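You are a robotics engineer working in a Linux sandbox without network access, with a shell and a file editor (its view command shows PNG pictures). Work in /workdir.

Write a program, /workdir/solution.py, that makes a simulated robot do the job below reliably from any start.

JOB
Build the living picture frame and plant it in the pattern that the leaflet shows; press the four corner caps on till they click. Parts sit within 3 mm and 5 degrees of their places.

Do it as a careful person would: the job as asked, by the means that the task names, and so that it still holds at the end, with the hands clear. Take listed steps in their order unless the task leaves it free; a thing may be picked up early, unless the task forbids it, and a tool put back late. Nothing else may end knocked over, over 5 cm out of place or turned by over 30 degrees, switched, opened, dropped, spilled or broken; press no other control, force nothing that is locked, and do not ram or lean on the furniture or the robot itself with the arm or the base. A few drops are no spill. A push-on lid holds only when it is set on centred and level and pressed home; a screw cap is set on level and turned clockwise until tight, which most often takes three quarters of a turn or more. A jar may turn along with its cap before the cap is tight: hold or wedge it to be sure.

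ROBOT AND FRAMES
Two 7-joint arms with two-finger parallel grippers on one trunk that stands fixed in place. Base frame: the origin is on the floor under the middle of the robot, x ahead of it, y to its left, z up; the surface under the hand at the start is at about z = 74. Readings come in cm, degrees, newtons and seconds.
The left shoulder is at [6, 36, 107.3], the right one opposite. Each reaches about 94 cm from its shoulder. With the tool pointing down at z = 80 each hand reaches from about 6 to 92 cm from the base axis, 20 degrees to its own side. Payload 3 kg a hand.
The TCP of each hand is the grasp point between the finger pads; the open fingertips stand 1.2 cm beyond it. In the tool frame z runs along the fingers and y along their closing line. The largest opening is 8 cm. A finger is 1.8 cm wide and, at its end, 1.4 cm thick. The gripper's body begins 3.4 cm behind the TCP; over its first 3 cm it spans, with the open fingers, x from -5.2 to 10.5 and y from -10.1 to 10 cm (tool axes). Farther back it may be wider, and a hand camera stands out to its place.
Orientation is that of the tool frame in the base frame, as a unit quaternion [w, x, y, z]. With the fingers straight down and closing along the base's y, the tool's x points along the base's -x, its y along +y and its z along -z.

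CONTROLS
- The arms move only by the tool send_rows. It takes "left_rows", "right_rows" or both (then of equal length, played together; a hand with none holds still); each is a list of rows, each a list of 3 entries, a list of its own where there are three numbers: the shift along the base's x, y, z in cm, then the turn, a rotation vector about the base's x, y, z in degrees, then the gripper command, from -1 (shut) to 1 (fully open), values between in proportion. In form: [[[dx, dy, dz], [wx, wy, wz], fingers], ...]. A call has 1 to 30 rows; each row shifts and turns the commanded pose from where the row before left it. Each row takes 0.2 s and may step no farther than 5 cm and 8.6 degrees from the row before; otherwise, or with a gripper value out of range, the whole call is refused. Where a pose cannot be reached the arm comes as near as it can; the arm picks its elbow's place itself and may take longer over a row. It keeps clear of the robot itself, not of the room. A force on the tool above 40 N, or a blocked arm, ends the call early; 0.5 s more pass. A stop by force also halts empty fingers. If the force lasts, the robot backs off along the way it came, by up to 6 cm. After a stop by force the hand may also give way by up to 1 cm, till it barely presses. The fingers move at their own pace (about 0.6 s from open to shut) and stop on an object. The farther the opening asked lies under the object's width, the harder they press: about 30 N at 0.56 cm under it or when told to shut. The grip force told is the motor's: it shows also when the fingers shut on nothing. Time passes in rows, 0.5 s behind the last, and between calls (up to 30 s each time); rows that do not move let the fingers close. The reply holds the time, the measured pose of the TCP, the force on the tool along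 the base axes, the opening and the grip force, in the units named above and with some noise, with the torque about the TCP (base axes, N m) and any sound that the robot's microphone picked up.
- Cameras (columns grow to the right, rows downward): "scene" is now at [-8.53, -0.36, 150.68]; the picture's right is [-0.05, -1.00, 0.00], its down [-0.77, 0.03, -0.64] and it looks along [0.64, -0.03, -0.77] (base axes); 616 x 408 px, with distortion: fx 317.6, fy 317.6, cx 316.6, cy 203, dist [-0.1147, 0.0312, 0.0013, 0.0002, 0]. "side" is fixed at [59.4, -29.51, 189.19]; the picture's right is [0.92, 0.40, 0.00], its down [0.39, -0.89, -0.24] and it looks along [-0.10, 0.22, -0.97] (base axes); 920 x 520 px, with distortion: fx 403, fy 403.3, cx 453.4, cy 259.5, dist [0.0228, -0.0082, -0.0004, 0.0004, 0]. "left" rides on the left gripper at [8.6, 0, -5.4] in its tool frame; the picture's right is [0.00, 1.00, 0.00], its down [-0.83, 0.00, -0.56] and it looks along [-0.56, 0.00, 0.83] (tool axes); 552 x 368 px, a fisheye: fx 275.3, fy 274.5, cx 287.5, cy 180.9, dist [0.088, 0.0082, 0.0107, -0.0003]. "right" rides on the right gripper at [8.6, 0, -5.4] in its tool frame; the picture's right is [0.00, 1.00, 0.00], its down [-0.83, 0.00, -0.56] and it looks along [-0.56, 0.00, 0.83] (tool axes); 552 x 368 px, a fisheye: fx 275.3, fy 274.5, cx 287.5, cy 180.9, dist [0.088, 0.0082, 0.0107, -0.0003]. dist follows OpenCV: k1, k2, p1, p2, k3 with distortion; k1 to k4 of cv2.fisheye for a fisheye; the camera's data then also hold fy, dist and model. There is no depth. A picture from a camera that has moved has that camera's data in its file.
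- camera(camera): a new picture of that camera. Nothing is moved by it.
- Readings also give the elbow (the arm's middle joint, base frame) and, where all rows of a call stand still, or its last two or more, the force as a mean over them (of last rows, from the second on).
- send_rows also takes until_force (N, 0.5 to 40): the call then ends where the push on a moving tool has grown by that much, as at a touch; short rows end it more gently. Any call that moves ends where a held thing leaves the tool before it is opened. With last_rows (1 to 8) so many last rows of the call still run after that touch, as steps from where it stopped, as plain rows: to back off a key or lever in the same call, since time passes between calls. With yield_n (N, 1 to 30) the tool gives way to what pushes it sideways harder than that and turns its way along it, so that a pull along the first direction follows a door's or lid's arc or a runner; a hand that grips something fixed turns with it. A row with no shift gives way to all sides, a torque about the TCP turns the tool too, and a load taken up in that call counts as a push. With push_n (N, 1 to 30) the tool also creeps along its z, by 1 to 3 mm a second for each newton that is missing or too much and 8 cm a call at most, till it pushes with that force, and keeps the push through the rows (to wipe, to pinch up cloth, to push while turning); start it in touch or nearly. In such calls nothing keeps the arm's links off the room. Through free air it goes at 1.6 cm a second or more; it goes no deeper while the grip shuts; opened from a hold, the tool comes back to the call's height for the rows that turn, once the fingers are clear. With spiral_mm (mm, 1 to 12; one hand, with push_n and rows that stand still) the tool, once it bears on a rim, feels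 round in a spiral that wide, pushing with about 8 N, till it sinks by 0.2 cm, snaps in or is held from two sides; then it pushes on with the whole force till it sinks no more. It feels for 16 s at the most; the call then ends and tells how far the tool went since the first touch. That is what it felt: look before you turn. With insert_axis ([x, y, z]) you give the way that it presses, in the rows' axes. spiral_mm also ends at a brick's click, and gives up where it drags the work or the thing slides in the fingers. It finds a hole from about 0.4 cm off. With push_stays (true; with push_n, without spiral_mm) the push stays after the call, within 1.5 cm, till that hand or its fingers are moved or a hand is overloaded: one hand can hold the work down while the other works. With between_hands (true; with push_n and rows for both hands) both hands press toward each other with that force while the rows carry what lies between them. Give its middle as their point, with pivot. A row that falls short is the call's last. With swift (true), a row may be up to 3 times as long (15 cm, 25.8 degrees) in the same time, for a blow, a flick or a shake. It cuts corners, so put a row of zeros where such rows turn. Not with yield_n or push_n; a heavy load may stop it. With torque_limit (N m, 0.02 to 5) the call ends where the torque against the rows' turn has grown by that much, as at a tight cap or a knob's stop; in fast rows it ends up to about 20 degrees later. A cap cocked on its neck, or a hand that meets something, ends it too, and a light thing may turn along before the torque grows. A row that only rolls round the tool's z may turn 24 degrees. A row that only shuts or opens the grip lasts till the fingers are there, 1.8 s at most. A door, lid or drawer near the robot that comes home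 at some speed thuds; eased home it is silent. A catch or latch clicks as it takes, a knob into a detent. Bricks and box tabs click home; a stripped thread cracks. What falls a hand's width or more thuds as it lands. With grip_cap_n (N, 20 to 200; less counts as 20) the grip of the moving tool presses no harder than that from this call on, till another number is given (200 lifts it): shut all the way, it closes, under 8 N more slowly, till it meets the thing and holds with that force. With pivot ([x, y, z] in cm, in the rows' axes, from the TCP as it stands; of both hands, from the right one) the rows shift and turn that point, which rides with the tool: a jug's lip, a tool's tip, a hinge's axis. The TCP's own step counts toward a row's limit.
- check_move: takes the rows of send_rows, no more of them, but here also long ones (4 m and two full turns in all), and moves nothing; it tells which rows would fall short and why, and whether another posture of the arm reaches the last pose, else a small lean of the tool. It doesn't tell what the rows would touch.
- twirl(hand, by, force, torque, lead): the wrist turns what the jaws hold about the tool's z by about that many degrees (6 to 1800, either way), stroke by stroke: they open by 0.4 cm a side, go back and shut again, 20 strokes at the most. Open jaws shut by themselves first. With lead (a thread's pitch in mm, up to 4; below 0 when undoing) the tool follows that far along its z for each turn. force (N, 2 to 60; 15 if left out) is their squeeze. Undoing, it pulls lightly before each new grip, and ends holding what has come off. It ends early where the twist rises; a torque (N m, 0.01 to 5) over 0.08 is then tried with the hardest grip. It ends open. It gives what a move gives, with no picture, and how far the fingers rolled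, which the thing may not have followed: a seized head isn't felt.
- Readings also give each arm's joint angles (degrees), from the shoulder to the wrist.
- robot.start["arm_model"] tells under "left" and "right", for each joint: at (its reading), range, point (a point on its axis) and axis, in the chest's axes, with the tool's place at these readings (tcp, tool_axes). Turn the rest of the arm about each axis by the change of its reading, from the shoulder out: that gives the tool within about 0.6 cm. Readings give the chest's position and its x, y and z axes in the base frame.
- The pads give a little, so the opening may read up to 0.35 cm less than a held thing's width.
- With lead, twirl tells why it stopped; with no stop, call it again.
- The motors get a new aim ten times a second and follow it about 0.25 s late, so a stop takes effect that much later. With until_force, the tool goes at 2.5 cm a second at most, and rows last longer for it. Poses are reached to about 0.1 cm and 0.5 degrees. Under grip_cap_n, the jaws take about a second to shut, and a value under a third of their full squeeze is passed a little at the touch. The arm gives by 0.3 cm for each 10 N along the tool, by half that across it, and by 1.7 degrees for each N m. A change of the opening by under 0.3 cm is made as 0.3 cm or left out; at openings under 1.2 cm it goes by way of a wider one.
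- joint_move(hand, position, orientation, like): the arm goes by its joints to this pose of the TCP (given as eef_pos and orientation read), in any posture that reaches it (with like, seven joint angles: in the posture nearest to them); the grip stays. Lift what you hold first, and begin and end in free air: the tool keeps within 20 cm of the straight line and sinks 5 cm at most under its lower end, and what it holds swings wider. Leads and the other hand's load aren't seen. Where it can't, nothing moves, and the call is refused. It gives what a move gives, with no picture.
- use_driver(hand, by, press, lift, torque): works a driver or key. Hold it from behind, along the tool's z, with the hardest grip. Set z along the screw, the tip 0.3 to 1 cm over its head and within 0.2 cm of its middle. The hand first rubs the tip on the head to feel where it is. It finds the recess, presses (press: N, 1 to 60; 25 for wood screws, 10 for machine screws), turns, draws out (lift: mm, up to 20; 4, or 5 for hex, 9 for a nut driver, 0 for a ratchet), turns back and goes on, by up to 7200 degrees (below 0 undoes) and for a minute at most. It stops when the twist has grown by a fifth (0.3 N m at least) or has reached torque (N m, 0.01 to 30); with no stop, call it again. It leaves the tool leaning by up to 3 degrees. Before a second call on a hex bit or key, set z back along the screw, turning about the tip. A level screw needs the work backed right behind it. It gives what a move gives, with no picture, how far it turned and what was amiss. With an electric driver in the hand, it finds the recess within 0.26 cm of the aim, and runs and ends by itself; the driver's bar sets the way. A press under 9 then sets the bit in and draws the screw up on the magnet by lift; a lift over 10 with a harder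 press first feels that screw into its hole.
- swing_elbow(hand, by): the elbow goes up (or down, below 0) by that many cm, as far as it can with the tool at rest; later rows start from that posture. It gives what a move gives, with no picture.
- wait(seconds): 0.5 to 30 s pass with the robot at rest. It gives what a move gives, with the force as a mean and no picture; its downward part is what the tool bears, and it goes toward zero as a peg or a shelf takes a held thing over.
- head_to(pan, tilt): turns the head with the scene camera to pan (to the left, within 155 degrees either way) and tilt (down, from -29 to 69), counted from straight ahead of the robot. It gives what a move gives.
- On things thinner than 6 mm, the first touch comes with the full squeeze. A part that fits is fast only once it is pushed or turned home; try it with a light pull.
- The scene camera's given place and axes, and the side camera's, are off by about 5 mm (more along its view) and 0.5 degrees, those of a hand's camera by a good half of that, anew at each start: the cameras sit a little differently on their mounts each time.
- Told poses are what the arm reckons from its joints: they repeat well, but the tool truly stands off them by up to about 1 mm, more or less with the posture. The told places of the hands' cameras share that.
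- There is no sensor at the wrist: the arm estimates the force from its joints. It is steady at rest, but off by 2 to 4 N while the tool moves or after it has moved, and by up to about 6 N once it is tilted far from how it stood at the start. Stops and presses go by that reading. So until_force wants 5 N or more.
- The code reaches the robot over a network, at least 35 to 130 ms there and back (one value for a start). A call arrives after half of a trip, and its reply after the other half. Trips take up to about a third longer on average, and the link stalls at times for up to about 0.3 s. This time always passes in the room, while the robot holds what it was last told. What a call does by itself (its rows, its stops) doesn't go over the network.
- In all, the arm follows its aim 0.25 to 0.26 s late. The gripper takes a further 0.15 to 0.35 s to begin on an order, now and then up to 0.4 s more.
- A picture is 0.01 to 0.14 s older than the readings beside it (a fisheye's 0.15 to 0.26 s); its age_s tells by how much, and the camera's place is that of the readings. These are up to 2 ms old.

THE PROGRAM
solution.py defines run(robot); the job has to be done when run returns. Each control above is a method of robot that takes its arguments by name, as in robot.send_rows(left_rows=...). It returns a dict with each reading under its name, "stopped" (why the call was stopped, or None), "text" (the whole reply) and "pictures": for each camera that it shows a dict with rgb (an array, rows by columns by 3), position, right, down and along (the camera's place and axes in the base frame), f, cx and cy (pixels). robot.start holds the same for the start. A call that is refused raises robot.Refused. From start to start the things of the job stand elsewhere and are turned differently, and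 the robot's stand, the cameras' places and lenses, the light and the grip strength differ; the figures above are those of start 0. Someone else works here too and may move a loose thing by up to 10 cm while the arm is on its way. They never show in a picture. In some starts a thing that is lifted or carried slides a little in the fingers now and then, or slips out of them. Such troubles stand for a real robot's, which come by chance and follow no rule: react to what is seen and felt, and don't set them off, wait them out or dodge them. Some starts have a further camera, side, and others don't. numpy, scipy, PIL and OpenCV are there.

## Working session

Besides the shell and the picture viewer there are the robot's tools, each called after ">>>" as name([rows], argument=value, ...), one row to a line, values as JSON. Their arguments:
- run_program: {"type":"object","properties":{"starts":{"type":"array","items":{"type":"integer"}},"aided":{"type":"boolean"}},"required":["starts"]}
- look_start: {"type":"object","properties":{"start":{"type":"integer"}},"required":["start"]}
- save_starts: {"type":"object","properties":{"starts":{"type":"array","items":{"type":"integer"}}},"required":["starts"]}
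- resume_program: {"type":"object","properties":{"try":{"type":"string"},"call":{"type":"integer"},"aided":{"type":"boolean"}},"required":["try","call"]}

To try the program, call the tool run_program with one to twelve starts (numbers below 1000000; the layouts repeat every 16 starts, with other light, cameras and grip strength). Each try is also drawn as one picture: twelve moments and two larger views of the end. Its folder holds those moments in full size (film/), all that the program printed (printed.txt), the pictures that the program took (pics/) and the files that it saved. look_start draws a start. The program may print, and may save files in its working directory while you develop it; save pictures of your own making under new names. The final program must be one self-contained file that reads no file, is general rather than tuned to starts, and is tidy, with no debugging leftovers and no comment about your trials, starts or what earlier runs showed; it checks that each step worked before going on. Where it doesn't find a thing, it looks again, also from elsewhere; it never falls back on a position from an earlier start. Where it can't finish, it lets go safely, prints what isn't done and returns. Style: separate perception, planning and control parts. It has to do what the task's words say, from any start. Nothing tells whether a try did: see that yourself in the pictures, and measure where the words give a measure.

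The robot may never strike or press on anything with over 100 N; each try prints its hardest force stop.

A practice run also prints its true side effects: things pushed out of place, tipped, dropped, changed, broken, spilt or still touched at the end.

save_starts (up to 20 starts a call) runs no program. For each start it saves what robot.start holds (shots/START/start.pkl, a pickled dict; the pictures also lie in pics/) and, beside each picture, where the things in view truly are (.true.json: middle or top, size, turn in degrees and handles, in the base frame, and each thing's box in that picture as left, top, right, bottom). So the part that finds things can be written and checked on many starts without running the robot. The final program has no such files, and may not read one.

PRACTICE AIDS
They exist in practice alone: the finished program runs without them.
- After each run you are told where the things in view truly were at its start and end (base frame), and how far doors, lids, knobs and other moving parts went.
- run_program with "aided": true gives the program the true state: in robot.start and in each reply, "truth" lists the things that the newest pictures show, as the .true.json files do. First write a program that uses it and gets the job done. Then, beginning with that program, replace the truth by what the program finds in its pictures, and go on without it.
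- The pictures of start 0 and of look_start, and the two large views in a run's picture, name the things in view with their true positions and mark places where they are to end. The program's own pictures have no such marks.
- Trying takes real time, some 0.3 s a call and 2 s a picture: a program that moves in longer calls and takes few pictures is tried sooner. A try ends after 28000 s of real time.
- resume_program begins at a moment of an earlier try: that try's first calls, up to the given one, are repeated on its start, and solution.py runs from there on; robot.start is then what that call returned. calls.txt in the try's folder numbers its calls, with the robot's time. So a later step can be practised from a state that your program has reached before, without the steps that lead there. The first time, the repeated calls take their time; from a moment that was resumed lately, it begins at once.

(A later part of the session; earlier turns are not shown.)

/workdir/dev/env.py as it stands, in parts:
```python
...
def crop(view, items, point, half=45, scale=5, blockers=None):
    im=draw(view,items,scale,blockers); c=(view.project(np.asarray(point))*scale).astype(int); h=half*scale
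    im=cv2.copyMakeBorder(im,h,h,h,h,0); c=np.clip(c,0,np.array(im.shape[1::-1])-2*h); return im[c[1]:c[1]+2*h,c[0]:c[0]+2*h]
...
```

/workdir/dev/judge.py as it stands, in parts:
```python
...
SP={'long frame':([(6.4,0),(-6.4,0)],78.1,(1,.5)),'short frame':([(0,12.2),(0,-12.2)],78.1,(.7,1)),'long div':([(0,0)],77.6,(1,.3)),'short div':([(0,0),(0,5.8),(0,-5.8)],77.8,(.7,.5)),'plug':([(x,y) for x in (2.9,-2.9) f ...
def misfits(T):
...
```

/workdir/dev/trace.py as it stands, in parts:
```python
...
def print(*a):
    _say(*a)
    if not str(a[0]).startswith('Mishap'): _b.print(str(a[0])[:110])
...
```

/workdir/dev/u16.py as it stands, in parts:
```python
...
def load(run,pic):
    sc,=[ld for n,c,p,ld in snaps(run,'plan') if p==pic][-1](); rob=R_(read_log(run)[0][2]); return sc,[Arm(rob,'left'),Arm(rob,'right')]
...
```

View /workdir/runs/053_start200/film.png

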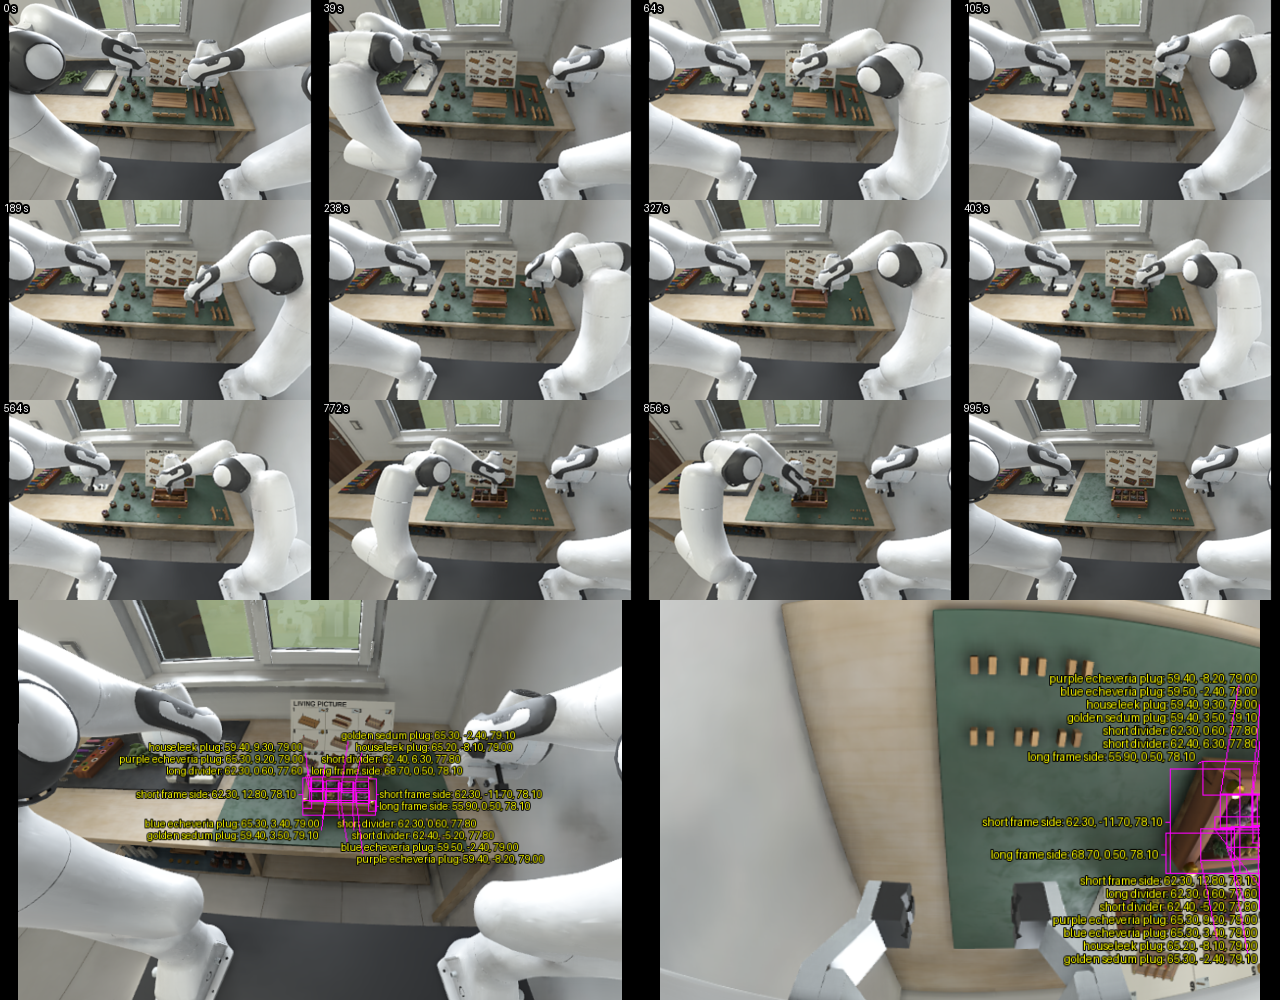

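```bash
cd /workdir; mkdir -p dev/val; cat > dev/val/053.txt <<'EOF'
200: long frame side middle [55.9, 0.5, 78.1], turned 90.0 degrees; short frame side middle [62.3, -11.7, 78.1], turned 180.0 degrees; long frame side middle [68.7, 0.5, 78.1], turned 90.0 degrees; short frame side middle [62.3, 12.8, 78.1], turned 0.0 degrees; long divider middle [62.3, 0.6, 77.6], turned -90.0 degrees; short divider middle [62.4, 6.3, 77.8], turned 0.0 degrees; short divider middle [62.3, 0.6, 77.8], turned 0.0 degrees; short divider middle [62.4, -5.2, 77.8], turned 0.0 degrees; purple echeveria plug middle [65.3, 9.2, 79.0], turned -90.0 degrees; blue echeveria plug middle [65.3, 3.4, 79.0], turned -90.0 degrees; golden sedum plug middle [59.4, 3.5, 79.1], turned -179.0 degrees; houseleek plug middle [65.2, -8.1, 79.0], turned 180.0 degrees; houseleek plug middle [59.4, 9.3, 79.0], turned -90.0 degrees; golden sedum plug middle [65.3, -2.4, 79.1], turned 180.0 degrees; blue echeveria plug middle [59.5, -2.4, 79.0], turned 90.0 degrees; purple echeveria plug middle [59.4, -8.2, 79.0], turned 89.0 degrees
201: long frame side middle [65.6, 0.4, 78.1], turned 90.0 degrees; short frame side middle [72.1, 12.7, 78.1], turned 0.0 degrees; long frame side middle [78.5, 0.4, 78.1], turned 90.0 degrees; short frame side middle [72.0, -11.8, 78.1], turned 180.0 degrees; long divider middle [72.1, 0.4, 77.6], turned -90.0 degrees; short divider middle [72.1, 0.4, 77.8], turned 0.0 degrees; short divider middle [72.0, -5.3, 77.8], turned 0.0 degrees; short divider middle [72.1, 6.2, 77.8], turned -1.0 degrees; purple echeveria plug middle [75.0, 9.1, 79.0], turned -90.0 degrees; blue echeveria plug middle [74.9, 3.3, 79.0], turned 179.0 degrees; golden sedum plug middle [75.0, -2.5, 79.1], turned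 -180.0 degrees; houseleek plug middle [74.9, -8.2, 79.0], turned -1.0 degrees; houseleek plug middle [69.2, 9.1, 79.0], turned 0.0 degrees; golden sedum plug middle [69.2, 3.3, 79.1], turned -91.0 degrees; blue echeveria plug middle [69.2, -2.4, 79.0], turned 180.0 degrees; purple echeveria plug middle [69.2, -8.2, 79.0], turned 1.0 degrees
202: long frame side middle [45.7, -9.6, 78.1], turned 90.0 degrees; short frame side middle [52.2, 2.6, 78.1], turned 0.0 degrees; long frame side middle [58.6, -9.7, 78.1], turned 90.0 degrees; short frame side middle [52.1, -21.9, 78.1], turned 180.0 degrees; long divider middle [52.2, -9.7, 77.6], turned -90.0 degrees; short divider middle [52.2, -15.5, 77.8], turned 0.0 degrees; short divider middle [52.2, -3.9, 77.8], turned 0.0 degrees; short divider middle [52.2, -9.7, 77.8], turned 0.0 degrees; purple echeveria plug middle [49.3, -18.4, 79.0], turned -180.0 degrees; blue echeveria plug middle [49.3, -12.6, 79.0], turned 180.0 degrees; golden sedum plug middle [49.3, -6.8, 79.1], turned 0.0 degrees; houseleek plug middle [49.3, -1.0, 79.0], turned -90.0 degrees; houseleek plug middle [55.0, -18.4, 79.0], turned -180.0 degrees; golden sedum plug middle [55.0, -12.6, 79.1], turned -90.0 degrees; blue echeveria plug middle [55.1, -6.8, 79.0], turned 0.0 degrees; purple echeveria plug middle [55.2, -1.0, 79.0], turned -90.0 degrees
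203: long frame side middle [50.8, 0.5, 78.1], turned 90.0 degrees; short frame side middle [57.3, 12.8, 78.1], turned 0.0 degrees; long frame side middle [63.7, 0.5, 78.1], turned 90.0 degrees; short frame side middle [57.2, -11.8, 78.1], turned 0.0 degrees; long divider middle [57.3, 0.5, 77.6], turned -90.0 degrees; short divider middle [57.3, 6.3, 77.8], turned 0.0 degrees; short divider middle [57.3, -5.3, 77.8], turned 0.0 degrees; short divider middle [57.3, 0.5, 77.8], turned 0.0 degrees; purple echeveria plug middle [54.5, -8.1, 79.0], turned -180.0 degrees; blue echeveria plug middle [60.2, 3.3, 79.0], turned 0.0 degrees; golden sedum plug middle [60.2, -2.4, 79.1], turned 0.0 degrees; houseleek plug middle [60.2, -8.2, 79.0], turned -90.0 degrees; houseleek plug middle [54.5, 9.2, 79.0], turned 0.0 degrees; golden sedum plug middle [54.4, 3.4, 79.1], turned 89.0 degrees; blue echeveria plug middle [54.4, -2.4, 79.0], turned 0.0 degrees; purple echeveria plug middle [60.2, 9.2, 79.0], turned 180.0 degrees
204: long frame side middle [60.7, -4.5, 78.1], turned 90.0 degrees; short frame side middle [67.1, 7.7, 78.1], turned 0.0 degrees; long frame side middle [73.5, -4.6, 78.1], turned 90.0 degrees; short frame side middle [67.1, -16.8, 78.1], turned 0.0 degrees; long divider middle [67.1, -4.5, 77.6], turned -90.0 degrees; short divider middle [67.2, 1.3, 77.8], turned 0.0 degrees; short divider middle [67.2, -10.3, 77.8], turned 0.0 degrees; short divider middle [67.2, -4.5, 77.8], turned 0.0 degrees; purple echeveria plug middle [64.3, -13.2, 79.0], turned -90.0 degrees; blue echeveria plug middle [64.3, -7.4, 79.0], turned -179.0 degrees; golden sedum plug middle [70.0, -7.4, 79.1], turned 1.0 degrees; houseleek plug middle [64.2, 4.2, 79.0], turned -90.0 degrees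; houseleek plug middle [70.0, -13.2, 79.0], turned 0.0 degrees; golden sedum plug middle [64.2, -1.6, 79.1], turned 180.0 degrees; blue echeveria plug middle [70.0, -1.6, 79.0], turned 180.0 degrees; purple echeveria plug middle [70.1, 4.1, 79.0], turned -180.0 degrees
205: long frame side middle [45.5, 0.6, 78.1], turned 90.0 degrees; short frame side middle [51.9, -11.8, 78.1], turned 0.0 degrees; long frame side middle [58.4, 0.4, 78.1], turned 90.0 degrees; short frame side middle [52.0, 12.7, 78.1], turned 0.0 degrees; long divider middle [51.9, 0.5, 77.6], turned -90.0 degrees; short divider middle [52.0, 0.5, 77.8], turned 0.0 degrees; short divider middle [51.9, -5.3, 77.8], turned 0.0 degrees; short divider middle [52.0, 6.3, 77.8], turned 0.0 degrees; purple echeveria plug middle [49.0, -8.2, 79.0], turned 180.0 degrees; blue echeveria plug middle [49.0, -2.4, 79.0], turned -91.0 degrees; golden sedum plug middle [49.0, 3.4, 79.1], turned -91.0 degrees; houseleek plug middle [49.1, 9.2, 79.0], turned -1.0 degrees; houseleek plug middle [54.8, -8.3, 79.0], turned 0.0 degrees; golden sedum plug middle [54.8, -2.4, 79.1], turned 89.0 degrees; blue echeveria plug middle [54.9, 3.4, 79.0], turned -90.0 degrees; purple echeveria plug middle [54.9, 9.1, 79.0], turned -90.0 degrees
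206: long frame side middle [60.6, 0.6, 78.1], turned 90.0 degrees; short frame side middle [67.1, -11.7, 78.1], turned -180.0 degrees; long frame side middle [73.5, 0.6, 78.1], turned 90.0 degrees; short frame side middle [67.0, 12.8, 78.1], turned -180.0 degrees; long divider middle [67.1, 0.6, 77.6], turned -90.0 degrees; short divider middle [67.1, 6.4, 77.8], turned 0.0 degrees; short divider middle [67.1, 0.6, 77.8], turned 0.0 degrees; short divider middle [67.1, -5.2, 77.8], turned 0.0 degrees; purple echeveria plug middle [70.0, 9.3, 79.0], turned -179.0 degrees; blue echeveria plug middle [69.9, 3.5, 79.0], turned 91.0 degrees; golden sedum plug middle [70.0, -2.3, 79.1], turned 91.0 degrees; houseleek plug middle [70.0, -8.1, 79.0], turned 90.0 degrees; houseleek plug middle [64.1, 9.2, 79.0], turned -180.0 degrees; golden sedum plug middle [64.2, 3.5, 79.1], turned -180.0 degrees; blue echeveria plug middle [64.2, -2.3, 79.0], turned -90.0 degrees; purple echeveria plug middle [64.3, -8.1, 79.0], turned 90.0 degrees
207: long frame side middle [65.8, -9.8, 78.1], turned 90.0 degrees; short frame side middle [72.1, 2.6, 78.1], turned 0.0 degrees; long frame side middle [78.7, -9.7, 78.1], turned 90.0 degrees; short frame side middle [72.3, -21.9, 78.1], turned 0.0 degrees; long divider middle [72.3, -9.7, 77.6], turned -90.0 degrees; short divider middle [72.3, -9.7, 77.8], turned 0.0 degrees; short divider middle [72.3, -3.9, 77.8], turned 1.0 degrees; short divider middle [72.4, -15.5, 77.8], turned 0.0 degrees; purple echeveria plug middle [69.4, -18.3, 79.0], turned -89.0 degrees; blue echeveria plug middle [69.4, -12.5, 79.0], turned -180.0 degrees; golden sedum plug middle [69.4, -6.8, 79.1], turned -90.0 degrees; houseleek plug middle [75.3, -18.3, 79.0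], turned 0.0 degrees; houseleek plug middle [69.3, -0.9, 79.0], turned -90.0 degrees; golden sedum plug middle [75.2, -12.5, 79.1], turned -180.0 degrees; blue echeveria plug middle [75.1, -6.7, 79.0], turned 90.0 degrees; purple echeveria plug middle [75.1, -0.9, 79.0], turned 90.0 degrees
EOF
cat > dev/vjudge.py <<'EOF'
import sys,re,glob,json; sys.path.insert(0,'/workdir/dev')
from judge import *
from PIL import Image, ImageDraw
run=sys.argv[1]; tiles=[]
for line in open(f'/workdir/dev/val/{run}.txt'):
    s,rest=line.split(': ',1)
    T=[dict(name=n.strip(),centre=eval(c),yaw=float(y)) for n,c,y in re.findall(r'([a-z ]+) middle (\[.*?\]), turned (\S+) deg',rest)]
    M=misfits(T); P=sorted([m for m in M if m[0]=='plug'],key=lambda m:(-m[2][0],-m[2][1]))
    print(s,len(T),'|'.join(f"{n} "+'%.2f %.2f %.0f'%tuple(np.abs([(np.linalg.norm(m[3]),m[4],m[5]) for m in M if m[0]==n]).max(0)) for n in SP),' '.join(m[1]['name'][:4] for m in P))
    c=np.mean([t['centre'] for t in T if 'frame side' in t['name']],0)
    import cv2
    pics=sorted(glob.glob(f'/workdir/runs/{run}_start{s}/pics/*_left.png')+glob.glob(f'/workdir/runs/{run}_start{s}/pics/*_right.png'),key=lambda p:int(os.path.basename(p).split('_')[0]))
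    row=[]
    for sx,sy in ((1,1),(1,-1),(-1,1),(-1,-1)):
        p=np.array([c[0]+6.4*sx,c[1]+12.2*sy,80.8]); got=[]
        for f in pics[::-1][:60]:
            j=json.load(open(f[:-4]+'.json'))
            q=np.array([j['right'],j['down'],j['along']])@(p-np.array(j['position']))
            if q[2]<3: continue
            u=cv2.fisheye.projectPoints(q.reshape(1,1,3),np.zeros(3),np.zeros(3),np.array([[j['f'],0,j['cx']],[0,j.get('fy',j['f']),j['cy']],[0,0,1.]]),np.array(j['dist'],float))[0].ravel()
            if 30<u[0]<522 and 30<u[1]<338 and np.linalg.norm(q)<26 and not(u[1]>215 and 150<u[0]<420): got.append((f,u,np.linalg.norm(q)))
        for f,u,d in got[:1]+sorted(got[1:],key=lambda g:g[2])[:1]:
            r=int(275*2.6/d); im=Image.open(f).convert('RGB').crop((u[0]-r,u[1]-r,u[0]+r,u[1]+r)).resize((150,150),Image.LANCZOS)
            ImageDraw.Draw(im).text((2,2),f'{s} {sx},{sy} {os.path.basename(f)[:-4]}',fill='yellow'); row.append(im)
    tiles.append(row)
W=Image.new('RGB',(1200,150*len(tiles)))
for i,row in enumerate(tiles):
    for k,im in enumerate(row): W.paste(im,(150*k,150*i))
W.save('/tmp/caps.png')
EOF
python3 dev/vjudge.py 053
```

```text
200 16 long frame 0.05 0.00 0|short frame 0.06 0.00 0|long div 0.06 0.00 0|short div 0.10 0.00 0|plug 0.09 0.07 1 purp blue gold hous hous gold blue purp
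201 16 long frame 0.09 0.00 0|short frame 0.07 0.00 0|long div 0.05 0.00 0|short div 0.07 0.00 1|plug 0.09 0.07 1 purp blue gold hous hous gold blue purp
202 16 long frame 0.08 0.00 0|short frame 0.07 0.00 0|long div 0.05 0.00 0|short div 0.06 0.00 0|plug 0.10 0.07 0 purp blue gold hous hous gold blue purp
203 16 long frame 0.08 0.00 0|short frame 0.11 0.00 0|long div 0.03 0.00 0|short div 0.04 0.00 0|plug 0.18 0.07 1 purp blue gold hous hous gold blue purp
204 16 long frame 0.06 0.00 0|short frame 0.06 0.00 0|long div 0.05 0.00 0|short div 0.09 0.00 0|plug 0.09 0.07 1 purp blue gold hous hous gold blue purp
205 16 long frame 0.10 0.00 0|short frame 0.08 0.00 0|long div 0.05 0.00 0|short div 0.06 0.00 0|plug 0.06 0.07 1 purp blue gold hous hous gold blue purp
206 16 long frame 0.09 0.00 0|short frame 0.07 0.00 0|long div 0.04 0.00 0|short div 0.05 0.00 0|plug 0.11 0.07 1 purp blue gold hous hous gold blue purp
207 16 long frame 0.10 0.00 0|short frame 0.11 0.00 0|long div 0.04 0.00 0|short div 0.08 0.00 1|plug 0.11 0.07 1 purp blue gold hous hous gold blue purp
```

View /tmp/caps.png

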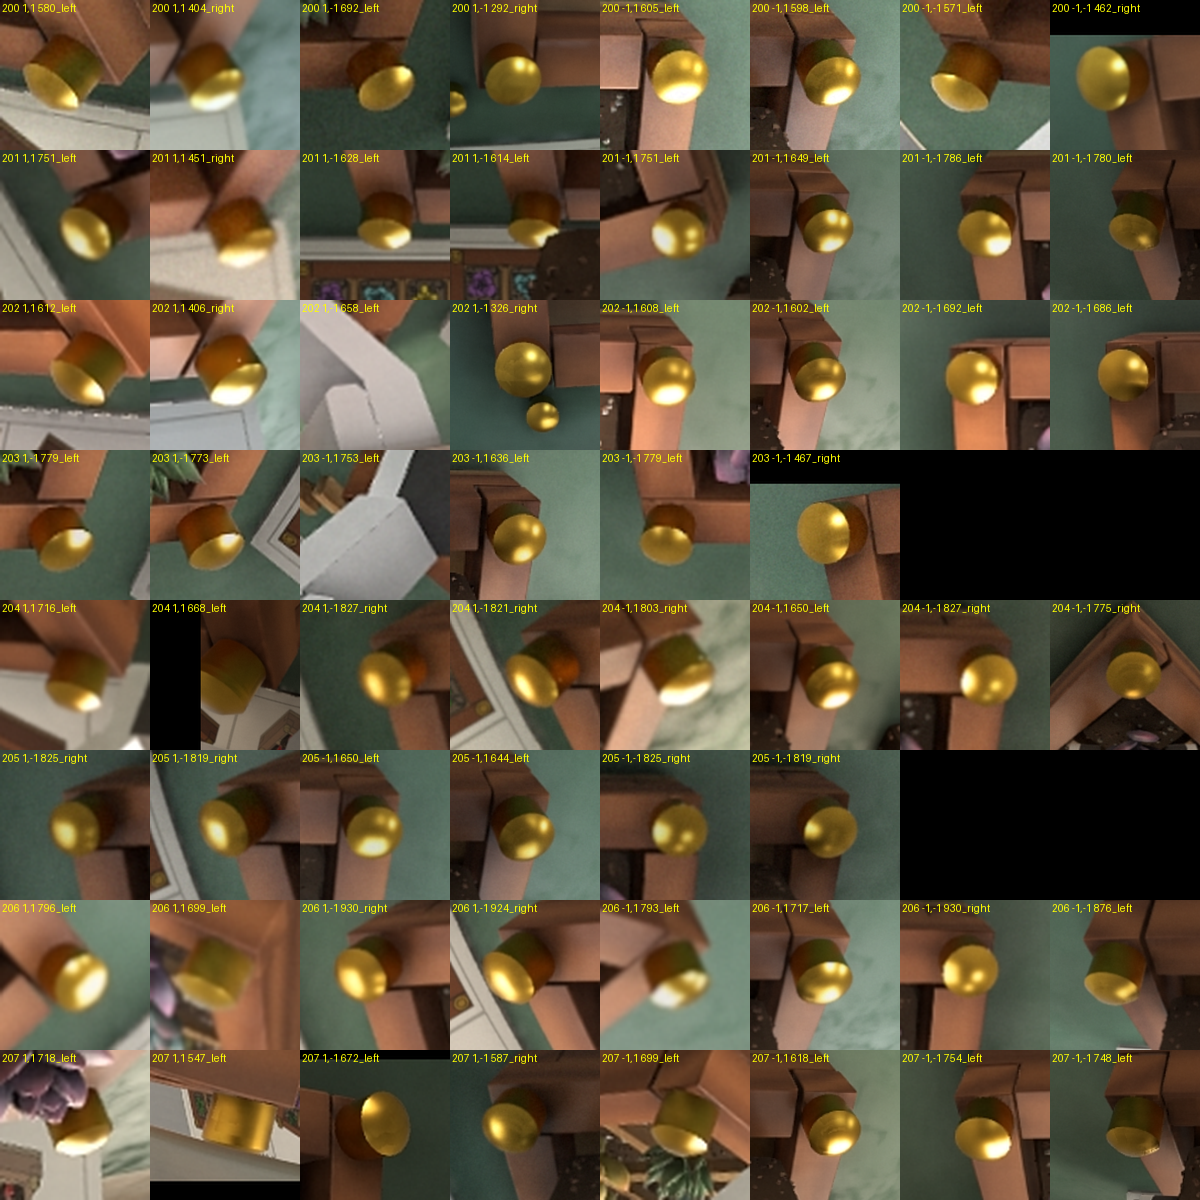

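```bash
cd /workdir; cat > dev/vend.py <<'EOF'
import sys,glob,os,re,json,numpy as np,cv2
from PIL import Image, ImageDraw
run=sys.argv[1]; tiles=[]
for line in open(f'/workdir/dev/val/{run}.txt'):
    s,rest=line.split(': ',1); d=f'/workdir/runs/{run}_start{s}'
    c=np.mean([eval(c) for n,c in re.findall(r'([a-z ]+) middle (\[.*?\])',rest) if 'frame side' in n],0)
    im=Image.open(sorted(glob.glob(d+'/film/*.png'))[-1]).convert('RGB')
    a=np.asarray(im).astype(float); r,g,b=a[...,0],a[...,1],a[...,2]
    green=np.uint8((g>r*1.15)&(g>b*1.02)&(g<170)); green[:int(.28*a.shape[0])]=0
    green=cv2.morphologyEx(green,cv2.MORPH_CLOSE,np.ones((5,5)))
    n,lab,st,ce=cv2.connectedComponentsWithStats(green); k=1+st[1:,4].argmax(); x,y,w,h=st[k,:4]
    cx,cy=x+w/2,y+h*.4
    t=im.crop((cx-80,cy-40,cx+80,cy+40)).resize((640,320),Image.LANCZOS); ImageDraw.Draw(t).text((3,3),s,fill='yellow'); tiles.append(t)
W=Image.new('RGB',(1280,320*((len(tiles)+1)//2)))
for i,t in enumerate(tiles): W.paste(t,(640*(i%2),320*(i//2)))
W.save('/tmp/end.png')
EOF
python3 dev/vend.py 053
```

```text
(no output)
```

View /tmp/end.png

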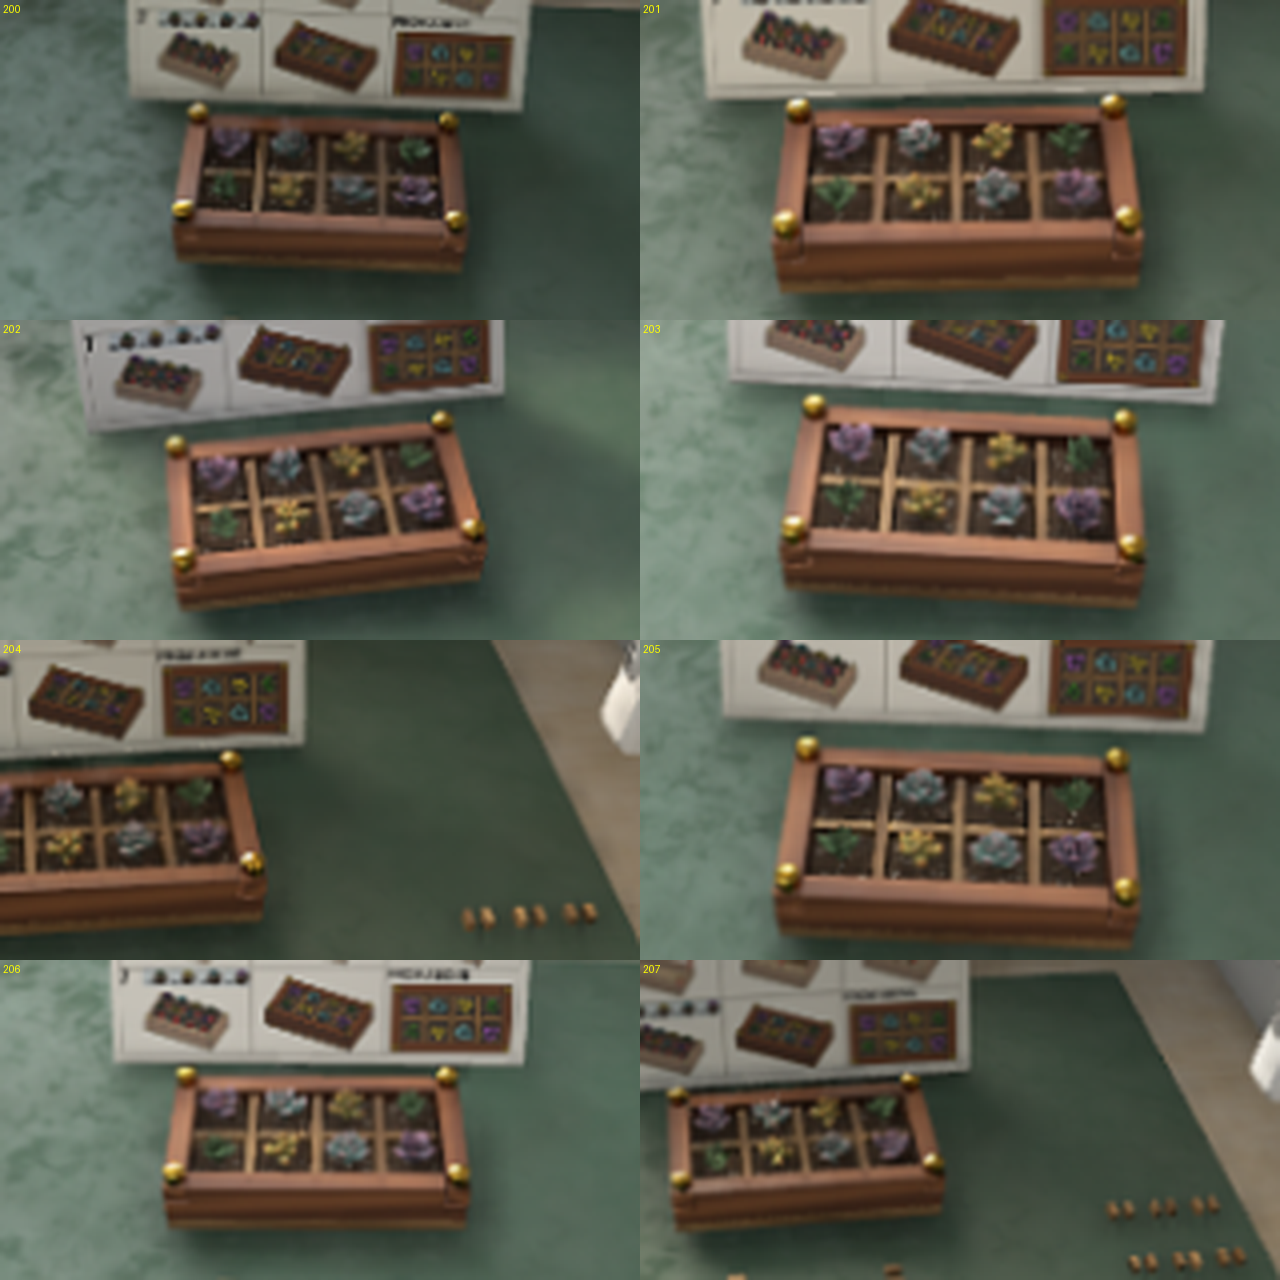

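>>> run_program(starts=[208,209,210,211,212,213,214,215], aided=false)

```text
start 208: the program ran to its end; ended at 998 s after 669 calls; force stops 0; side effects: none; picture: runs/054_start208/film.png
truly, at the start (base frame, cm): long frame side middle [55.0, -24.0, 76.9], turned 0.0 degrees; short frame side middle [75.6, -44.7, 76.9], turned 178.0 degrees; long frame side middle [55.0, -29.5, 76.9], turned 0.0 degrees; short frame side middle [61.5, -40.2, 76.9], turned 0.0 degrees; long divider middle [41.5, -4.5, 76.8], turned -90.0 degrees; short divider middle [44.5, -36.0, 76.6], turned 0.0 degrees; short divider middle [44.5, -40.5, 76.6], turned 0.0 degrees; short divider middle [44.5, -45.0, 76.6], turned 0.0 degrees; purple echeveria plug middle [56.4, 15.6, 77.8], turned 93.0 degrees; blue echeveria plug middle [41.2, 38.5, 77.8], turned 105.0 degrees; golden sedum plug middle [65.8, 14.0, 77.9], turned 136.0 degrees; houseleek plug middle [46.5, 17.4, 77.8], turned -90.0 degrees; houseleek plug middle [48.9, 36.6, 77.8], turned 134.0 degrees; golden sedum plug middle [46.5, 26.2, 77.9], turned -90.0 degrees; blue echeveria plug middle [67.9, 25.2, 77.8], turned -173.0 degrees; purple echeveria plug middle [70.2, 35.8, 77.8], turned 38.0 degrees
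truly, at the end (base frame, cm): long frame side middle [50.7, -4.6, 78.1], turned 90.0 degrees; short frame side middle [57.1, -16.8, 78.1], turned 180.0 degrees; long frame side middle [63.6, -4.6, 78.1], turned 90.0 degrees; short frame side middle [57.2, 7.7, 78.1], turned 0.0 degrees; long divider middle [57.1, -4.6, 77.6], turned -90.0 degrees; short divider middle [57.1, -4.6, 77.8], turned 0.0 degrees; short divider middle [57.2, 1.2, 77.8], turned 0.0 degrees; short divider middle [57.1, -10.4, 77.8], turned 0.0 degrees; purple echeveria plug middle [54.3, -13.3, 79.0], turned 90.0 degrees; blue echeveria plug middle [54.3, -7.6, 79.0], turned 0.0 degrees; golden sedum plug middle [54.3, -1.8, 79.1], turned 0.0 degrees; houseleek plug middle [60.0, -13.4, 79.0], turned -180.0 degrees; houseleek plug middle [54.3, 4.1, 79.0], turned 90.0 degrees; golden sedum plug middle [60.0, -7.5, 79.1], turned 179.0 degrees; blue echeveria plug middle [60.1, -1.7, 79.0], turned 90.0 degrees; purple echeveria plug middle [60.1, 4.0, 79.0], turned 0.0 degrees
The frame is built and planted.

start 209: the program ran to its end; ended at 955 s after 646 calls; force stops 0; side effects: none; picture: runs/054_start209/film.png
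truly, at the start (base frame, cm): long frame side middle [54.0, -12.5, 76.9], turned 176.0 degrees; short frame side middle [61.5, -25.0, 76.9], turned 0.0 degrees; long frame side middle [55.0, -19.5, 76.9], turned 0.0 degrees; short frame side middle [74.0, -28.7, 76.9], turned 97.0 degrees; long divider middle [41.5, 5.5, 76.8], turned -90.0 degrees; short divider middle [44.5, -26.0, 76.6], turned 0.0 degrees; short divider middle [44.5, -30.5, 76.6], turned 0.0 degrees; short divider middle [44.5, -35.0, 76.6], turned 0.0 degrees; purple echeveria plug middle [51.4, 48.2, 77.8], turned -35.0 degrees; blue echeveria plug middle [39.0, 45.7, 77.8], turned 28.0 degrees; golden sedum plug middle [61.1, 37.4, 77.9], turned 141.0 degrees; houseleek plug middle [46.5, 27.4, 77.8], turned -90.0 degrees; houseleek plug middle [75.0, 36.7, 77.8], turned 94.0 degrees; golden sedum plug middle [67.3, 28.5, 77.9], turned 45.0 degrees; blue echeveria plug middle [72.5, 49.6, 77.8], turned -8.0 degrees; purple echeveria plug middle [59.5, 23.9, 77.8], turned 14.0 degrees
truly, at the end (base frame, cm): long frame side middle [50.5, 5.5, 78.1], turned -90.0 degrees; short frame side middle [57.0, 17.7, 78.1], turned 0.0 degrees; long frame side middle [63.4, 5.4, 78.1], turned 90.0 degrees; short frame side middle [56.9, -6.8, 78.1], turned 0.0 degrees; long divider middle [57.0, 5.6, 77.6], turned -90.0 degrees; short divider middle [57.0, -0.2, 77.8], turned 0.0 degrees; short divider middle [57.0, 11.4, 77.8], turned 0.0 degrees; short divider middle [57.0, 5.5, 77.8], turned 0.0 degrees; purple echeveria plug middle [59.9, 14.3, 79.0], turned -90.0 degrees; blue echeveria plug middle [54.0, 2.6, 79.0], turned -91.0 degrees; golden sedum plug middle [54.1, 8.5, 79.1], turned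 90.0 degrees; houseleek plug middle [59.9, -3.2, 79.0], turned 180.0 degrees; houseleek plug middle [54.1, 14.2, 79.0], turned 179.0 degrees; golden sedum plug middle [59.8, 2.6, 79.1], turned 0.0 degrees; blue echeveria plug middle [59.9, 8.5, 79.0], turned -90.0 degrees; purple echeveria plug middle [54.1, -3.2, 79.0], turned 0.0 degrees
The frame is built and planted.

start 210: the program ran to its end; ended at 1041 s after 696 calls; force stops 0; side effects: none; picture: runs/054_start210/film.png
truly, at the start (base frame, cm): long frame side middle [60.0, -14.0, 76.9], turned 0.0 degrees; short frame side middle [81.1, -36.3, 76.9], turned -72.0 degrees; long frame side middle [60.0, -19.5, 76.9], turned 0.0 degrees; short frame side middle [66.5, -30.2, 76.9], turned 0.0 degrees; long divider middle [46.5, 5.5, 76.8], turned -90.0 degrees; short divider middle [49.5, -26.0, 76.6], turned 0.0 degrees; short divider middle [49.5, -30.5, 76.6], turned 0.0 degrees; short divider middle [49.5, -35.0, 76.6], turned 0.0 degrees; purple echeveria plug middle [67.4, 24.2, 77.8], turned 130.0 degrees; blue echeveria plug middle [48.1, 48.5, 77.8], turned -90.0 degrees; golden sedum plug middle [68.6, 32.5, 77.9], turned 17.0 degrees; houseleek plug middle [69.4, 52.6, 77.3], turned -4.0 degrees; houseleek plug middle [68.5, 44.7, 77.8], turned -19.0 degrees; golden sedum plug middle [58.0, 46.9, 77.9], turned 126.0 degrees; blue echeveria plug middle [77.8, 38.4, 77.8], turned -16.0 degrees; purple echeveria plug middle [78.7, 48.6, 77.8], turned -41.0 degrees
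truly, at the end (base frame, cm): long frame side middle [55.8, 5.5, 78.1], turned 90.0 degrees; short frame side middle [62.3, -6.7, 78.1], turned 0.0 degrees; long frame side middle [68.7, 5.6, 78.1], turned 90.0 degrees; short frame side middle [62.3, 17.8, 78.1], turned 0.0 degrees; long divider middle [62.3, 5.5, 77.6], turned -90.0 degrees; short divider middle [62.3, -0.3, 77.8], turned 0.0 degrees; short divider middle [62.3, 11.3, 77.8], turned 0.0 degrees; short divider middle [62.3, 5.6, 77.8], turned 0.0 degrees; purple echeveria plug middle [59.5, -3.2, 79.0], turned 90.0 degrees; blue echeveria plug middle [65.2, 8.4, 79.0], turned 180.0 degrees; golden sedum plug middle [65.2, 2.6, 79.1], turned -90.0 degrees; houseleek plug middle [59.4, 14.2, 79.0], turned -180.0 degrees; houseleek plug middle [65.3, -3.1, 79.0], turned 180.0 degrees; golden sedum plug middle [59.4, 8.4, 79.1], turned 0.0 degrees; blue echeveria plug middle [59.5, 2.6, 79.0], turned -90.0 degrees; purple echeveria plug middle [65.2, 14.2, 79.0], turned -90.0 degrees
Mishap: the green plug at x -2.9, y 8.7 of the board may hang askew and has to be taken anew.
The frame is built and planted.

start 211: the program ran to its end; ended at 1122 s after 751 calls; force stops 0; side effects: none; picture: runs/054_start211/film.png
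truly, at the start (base frame, cm): long frame side middle [53.7, -17.2, 76.9], turned 6.0 degrees; short frame side middle [64.4, -32.0, 76.9], turned 171.0 degrees; long frame side middle [55.0, -24.5, 76.9], turned 0.0 degrees; short frame side middle [76.5, -47.4, 75.0], turned -178.0 degrees; long divider middle [41.5, 0.5, 76.8], turned -90.0 degrees; short divider middle [44.5, -31.0, 76.6], turned 0.0 degrees; short divider middle [44.5, -35.5, 76.6], turned 0.0 degrees; short divider middle [44.5, -40.0, 76.6], turned 0.0 degrees; purple echeveria plug middle [68.6, 43.0, 77.8], turned 173.0 degrees; blue echeveria plug middle [48.9, 42.6, 77.8], turned -99.0 degrees; golden sedum plug middle [62.1, 30.7, 77.9], turned 57.0 degrees; houseleek plug middle [39.5, 41.8, 77.8], turned 44.0 degrees; houseleek plug middle [72.8, 30.7, 77.8], turned 152.0 degrees; golden sedum plug middle [46.5, 31.2, 77.9], turned -90.0 degrees; blue echeveria plug middle [65.9, 19.2, 77.8], turned -156.0 degrees; purple echeveria plug middle [58.7, 47.8, 77.4], turned -109.0 degrees
truly, at the end (base frame, cm): long frame side middle [50.7, 0.6, 78.1], turned 90.0 degrees; short frame side middle [57.1, 12.9, 78.1], turned -180.0 degrees; long frame side middle [63.5, 0.6, 78.1], turned 90.0 degrees; short frame side middle [57.1, -11.7, 78.1], turned 0.0 degrees; long divider middle [57.1, 0.6, 77.6], turned -90.0 degrees; short divider middle [57.1, 0.6, 77.8], turned 0.0 degrees; short divider middle [57.1, 6.4, 77.8], turned 0.0 degrees; short divider middle [57.1, -5.2, 77.8], turned 0.0 degrees; purple echeveria plug middle [60.0, 9.3, 79.0], turned 180.0 degrees; blue echeveria plug middle [59.9, 3.5, 79.0], turned -180.0 degrees; golden sedum plug middle [54.3, 3.6,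 79.1], turned 0.0 degrees; houseleek plug middle [54.3, 9.2, 79.0], turned 0.0 degrees; houseleek plug middle [60.0, -8.1, 79.0], turned 90.0 degrees; golden sedum plug middle [60.0, -2.3, 79.1], turned 180.0 degrees; blue echeveria plug middle [54.2, -2.3, 79.0], turned 180.0 degrees; purple echeveria plug middle [54.2, -8.1, 79.0], turned -180.0 degrees
Mishap: the fingers did not close on the plug.
Mishap: the purple plug at x -2.9, y -8.7 of the board may hang askew and has to be taken anew.
The frame is built and planted.

start 212: the program ran to its end; ended at 1018 s after 686 calls; force stops 0; side effects: none; picture: runs/054_start212/film.png
truly, at the start (base frame, cm): long frame side middle [55.0, -14.0, 76.9], turned 0.0 degrees; short frame side middle [61.3, -27.2, 76.9], turned -21.0 degrees; long frame side middle [55.0, -19.5, 76.9], turned 0.0 degrees; short frame side middle [61.1, -39.4, 76.9], turned 3.0 degrees; long divider middle [41.5, 5.5, 76.8], turned -90.0 degrees; short divider middle [44.5, -26.0, 76.6], turned 0.0 degrees; short divider middle [44.5, -30.5, 76.6], turned 0.0 degrees; short divider middle [44.5, -35.0, 76.6], turned 0.0 degrees; purple echeveria plug middle [59.4, 27.6, 77.8], turned 109.0 degrees; blue echeveria plug middle [73.4, 33.7, 77.8], turned 155.0 degrees; golden sedum plug middle [65.5, 36.2, 77.9], turned -90.0 degrees; houseleek plug middle [54.5, 52.3, 77.4], turned -151.0 degrees; houseleek plug middle [57.5, 43.6, 77.8], turned -58.0 degrees; golden sedum plug middle [66.0, 25.6, 77.9], turned 180.0 degrees; blue echeveria plug middle [56.0, 36.2, 77.8], turned -90.0 degrees; purple echeveria plug middle [72.9, 48.2, 77.8], turned 107.0 degrees
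truly, at the end (base frame, cm): long frame side middle [50.7, 5.5, 78.1], turned 90.0 degrees; short frame side middle [57.2, -6.8, 78.1], turned 0.0 degrees; long frame side middle [63.6, 5.4, 78.1], turned 90.0 degrees; short frame side middle [57.1, 17.7, 78.1], turned 0.0 degrees; long divider middle [57.2, 5.5, 77.6], turned -90.0 degrees; short divider middle [57.2, -0.2, 77.8], turned 0.0 degrees; short divider middle [57.2, 11.3, 77.8], turned 0.0 degrees; short divider middle [57.2, 5.5, 77.8], turned 0.0 degrees; purple echeveria plug middle [54.4, -3.2, 79.0], turned 90.0 degrees; blue echeveria plug middle [60.1, 8.4, 79.0], turned 90.0 degrees; golden sedum plug middle [60.1, 2.6, 79.1], turned -180.0 degrees; houseleek plug middle [54.3, 14.2, 79.0], turned -90.0 degrees; houseleek plug middle [60.1, -3.2, 79.0], turned -180.0 degrees; golden sedum plug middle [54.4, 8.4, 79.1], turned 90.0 degrees; blue echeveria plug middle [54.3, 2.6, 79.0], turned -180.0 degrees; purple echeveria plug middle [60.1, 14.2, 79.0], turned 90.0 degrees
Mishap: the green plug at x -2.9, y 8.7 of the board may hang askew and has to be taken anew.
The frame is built and planted.

start 213: the program ran to its end; ended at 1375 s after 884 calls; force stops 0; side effects: none; picture: runs/054_start213/film.png
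truly, at the start (base frame, cm): long frame side middle [60.0, -14.0, 76.9], turned 0.0 degrees; short frame side middle [66.5, -25.0, 76.9], turned 0.0 degrees; long frame side middle [60.0, -19.5, 76.9], turned 0.0 degrees; short frame side middle [66.5, -30.2, 76.9], turned 0.0 degrees; long divider middle [46.5, 5.5, 76.8], turned -90.0 degrees; short divider middle [49.5, -26.0, 76.6], turned 0.0 degrees; short divider middle [49.5, -30.5, 76.6], turned 0.0 degrees; short divider middle [49.5, -35.0, 76.6], turned 0.0 degrees; purple echeveria plug middle [68.8, 26.7, 77.8], turned -98.0 degrees; blue echeveria plug middle [45.4, 51.9, 77.5], turned 142.0 degrees; golden sedum plug middle [57.1, 52.6, 77.5], turned -57.0 degrees; houseleek plug middle [61.7, 29.1, 77.8], turned 3.0 degrees; houseleek plug middle [79.5, 35.7, 77.8], turned 67.0 degrees; golden sedum plug middle [67.1, 43.7, 77.9], turned 17.0 degrees; blue echeveria plug middle [69.8, 52.2, 77.5], turned -110.0 degrees; purple echeveria plug middle [64.2, 36.2, 77.8], turned -3.0 degrees
truly, at the end (base frame, cm): long frame side middle [55.4, 5.5, 78.1], turned 92.0 degrees; short frame side middle [61.5, 18.0, 78.1], turned 2.0 degrees; long frame side middle [68.3, 6.0, 78.1], turned 92.0 degrees; short frame side middle [62.1, -6.5, 78.1], turned 2.0 degrees; long divider middle [61.9, 5.8, 77.6], turned -88.0 degrees; short divider middle [61.7, 11.6, 77.8], turned 1.0 degrees; short divider middle [62.0, 0.0, 77.8], turned 2.0 degrees; short divider middle [61.8, 5.8, 77.8], turned 2.0 degrees; purple echeveria plug middle [59.3, -3.0, 79.0], turned -88.0 degrees; blue echeveria plug middle [64.6, 8.8, 79.0], turned 2.0 degrees; golden sedum plug middle [58.9, 8.6, 79.1], turned -89.0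 degrees; houseleek plug middle [65.0, -2.9, 79.0], turned -89.0 degrees; houseleek plug middle [58.7, 14.4, 79.0], turned -178.0 degrees; golden sedum plug middle [64.8, 2.9, 79.1], turned -88.0 degrees; blue echeveria plug middle [59.1, 2.7, 79.0], turned -178.0 degrees; purple echeveria plug middle [64.6, 14.6, 79.0], turned -88.0 degrees
Mishap: the cap is no longer where it was.
Mishap: the plug slipped out of the fingers.
Mishap: the blue plug at x 2.9, y 2.9 of the board may hang askew and has to be taken anew.
Mishap: the plug slipped out of the fingers.
Mishap: the plug slipped out of the fingers.
Mishap: the gold plug at x -2.9, y 2.9 of the board may hang askew and has to be taken anew.
Mishap: the blue plug at x -2.9, y -2.9 of the board may hang askew and has to be taken anew.
The frame is built and planted.

start 214: the program ran to its end; ended at 1017 s after 650 calls; force stops 0; side effects: none; picture: runs/054_start214/film.png
truly, at the start (base frame, cm): long frame side middle [65.0, -14.0, 76.9], turned 0.0 degrees; short frame side middle [71.5, -25.0, 76.9], turned 0.0 degrees; long frame side middle [65.0, -19.5, 76.9], turned 0.0 degrees; short frame side middle [85.8, -25.4, 76.9], turned 103.0 degrees; long divider middle [51.5, 5.5, 76.8], turned -90.0 degrees; short divider middle [54.5, -26.0, 76.6], turned 0.0 degrees; short divider middle [54.5, -30.5, 76.6], turned 0.0 degrees; short divider middle [54.5, -35.0, 76.6], turned 0.0 degrees; purple echeveria plug middle [74.3, 23.5, 77.8], turned -117.0 degrees; blue echeveria plug middle [50.7, 49.4, 77.8], turned -30.0 degrees; golden sedum plug middle [73.0, 33.9, 77.9], turned -126.0 degrees; houseleek plug middle [56.5, 27.4, 77.8], turned -90.0 degrees; houseleek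 plug middle [63.7, 47.2, 77.8], turned -172.0 degrees; golden sedum plug middle [83.1, 44.3, 77.9], turned -18.0 degrees; blue echeveria plug middle [84.3, 31.7, 77.8], turned 42.0 degrees; purple echeveria plug middle [72.5, 44.7, 77.8], turned 93.0 degrees
truly, at the end (base frame, cm): long frame side middle [60.7, 5.5, 78.1], turned 90.0 degrees; short frame side middle [67.2, 17.7, 78.1], turned 0.0 degrees; long frame side middle [73.6, 5.5, 78.1], turned 90.0 degrees; short frame side middle [67.2, -6.8, 78.1], turned 0.0 degrees; long divider middle [67.2, 5.5, 77.6], turned -90.0 degrees; short divider middle [67.2, -0.3, 77.8], turned 0.0 degrees; short divider middle [67.2, 5.5, 77.8], turned 0.0 degrees; short divider middle [67.2, 11.3, 77.8], turned 0.0 degrees; purple echeveria plug middle [64.3, -3.3, 79.0], turned 90.0 degrees; blue echeveria plug middle [70.1, 8.3, 79.0], turned 180.0 degrees; golden sedum plug middle [70.0, 2.5, 79.1], turned 179.0 degrees; houseleek plug middle [64.3, 14.2, 79.0], turned -90.0 degrees; houseleek plug middle [70.0, -3.3, 79.0], turned 89.0 degrees; golden sedum plug middle [64.4, 8.4, 79.1], turned 0.0 degrees; blue echeveria plug middle [64.3, 2.6, 79.0], turned 0.0 degrees; purple echeveria plug middle [70.1, 14.2, 79.0], turned 90.0 degrees
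The frame is built and planted.

start 215: the program ran to its end; ended at 1240 s after 791 calls; force stops 0; side effects: none; picture: runs/054_start215/film.png
truly, at the start (base frame, cm): long frame side middle [65.0, -29.0, 76.9], turned 0.0 degrees; short frame side middle [71.5, -40.0, 76.9], turned 0.0 degrees; long frame side middle [65.0, -34.5, 76.9], turned 0.0 degrees; short frame side middle [71.5, -45.2, 76.9], turned 0.0 degrees; long divider middle [51.5, -9.5, 76.8], turned -90.0 degrees; short divider middle [54.5, -41.0, 76.6], turned 0.0 degrees; short divider middle [54.5, -45.5, 76.6], turned 0.0 degrees; short divider middle [54.5, -50.0, 76.6], turned 0.0 degrees; purple echeveria plug middle [78.0, 34.0, 77.8], turned -4.0 degrees; blue echeveria plug middle [50.4, 31.7, 77.8], turned -173.0 degrees; golden sedum plug middle [82.1, 24.8, 77.9], turned 81.0 degrees; houseleek plug middle [67.5, 10.3, 77.8], turned 102.0 degrees; houseleek plug middle [69.9, 29.9, 77.8], turned -5.0 degrees; golden sedum plug middle [56.5, 21.2, 77.9], turned -90.0 degrees; blue echeveria plug middle [59.1, 33.2, 77.8], turned -142.0 degrees; purple echeveria plug middle [75.8, 11.2, 77.8], turned 47.0 degrees
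truly, at the end (base frame, cm): long frame side middle [60.8, -9.6, 78.1], turned 90.0 degrees; short frame side middle [67.3, 2.7, 78.1], turned 0.0 degrees; long frame side middle [73.7, -9.6, 78.1], turned 90.0 degrees; short frame side middle [67.3, -21.8, 78.1], turned 0.0 degrees; long divider middle [67.3, -9.5, 77.6], turned -90.0 degrees; short divider middle [67.3, -9.5, 77.8], turned 0.0 degrees; short divider middle [67.3, -3.7, 77.8], turned 0.0 degrees; short divider middle [67.2, -15.3, 77.8], turned 0.0 degrees; purple echeveria plug middle [70.2, -0.9, 79.0], turned 0.0 degrees; blue echeveria plug middle [64.4, -12.4, 79.0], turned -180.0 degrees; golden sedum plug middle [64.4, -6.6, 79.1], turned 1.0 degrees; houseleek plug middle [64.4, -0.8, 79.0], turned 180.0 degrees; houseleek plug middle [70.2, -18.1, 79.0], turned 0.0 degrees; golden sedum plug middle [70.2, -12.4, 79.1], turned 180.0 degrees; blue echeveria plug middle [70.2, -6.6, 79.0], turned 90.0 degrees; purple echeveria plug middle [64.4, -18.2, 79.0], turned 1.0 degrees
Mishap: the short side slipped out of the fingers.
Mishap: the cap slipped out of the fingers.
Mishap: the plug slipped out of the fingers.
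Mishap: the blue plug at x -2.9, y -2.9 of the board may hang askew and has to be taken anew.
The frame is built and planted.
```

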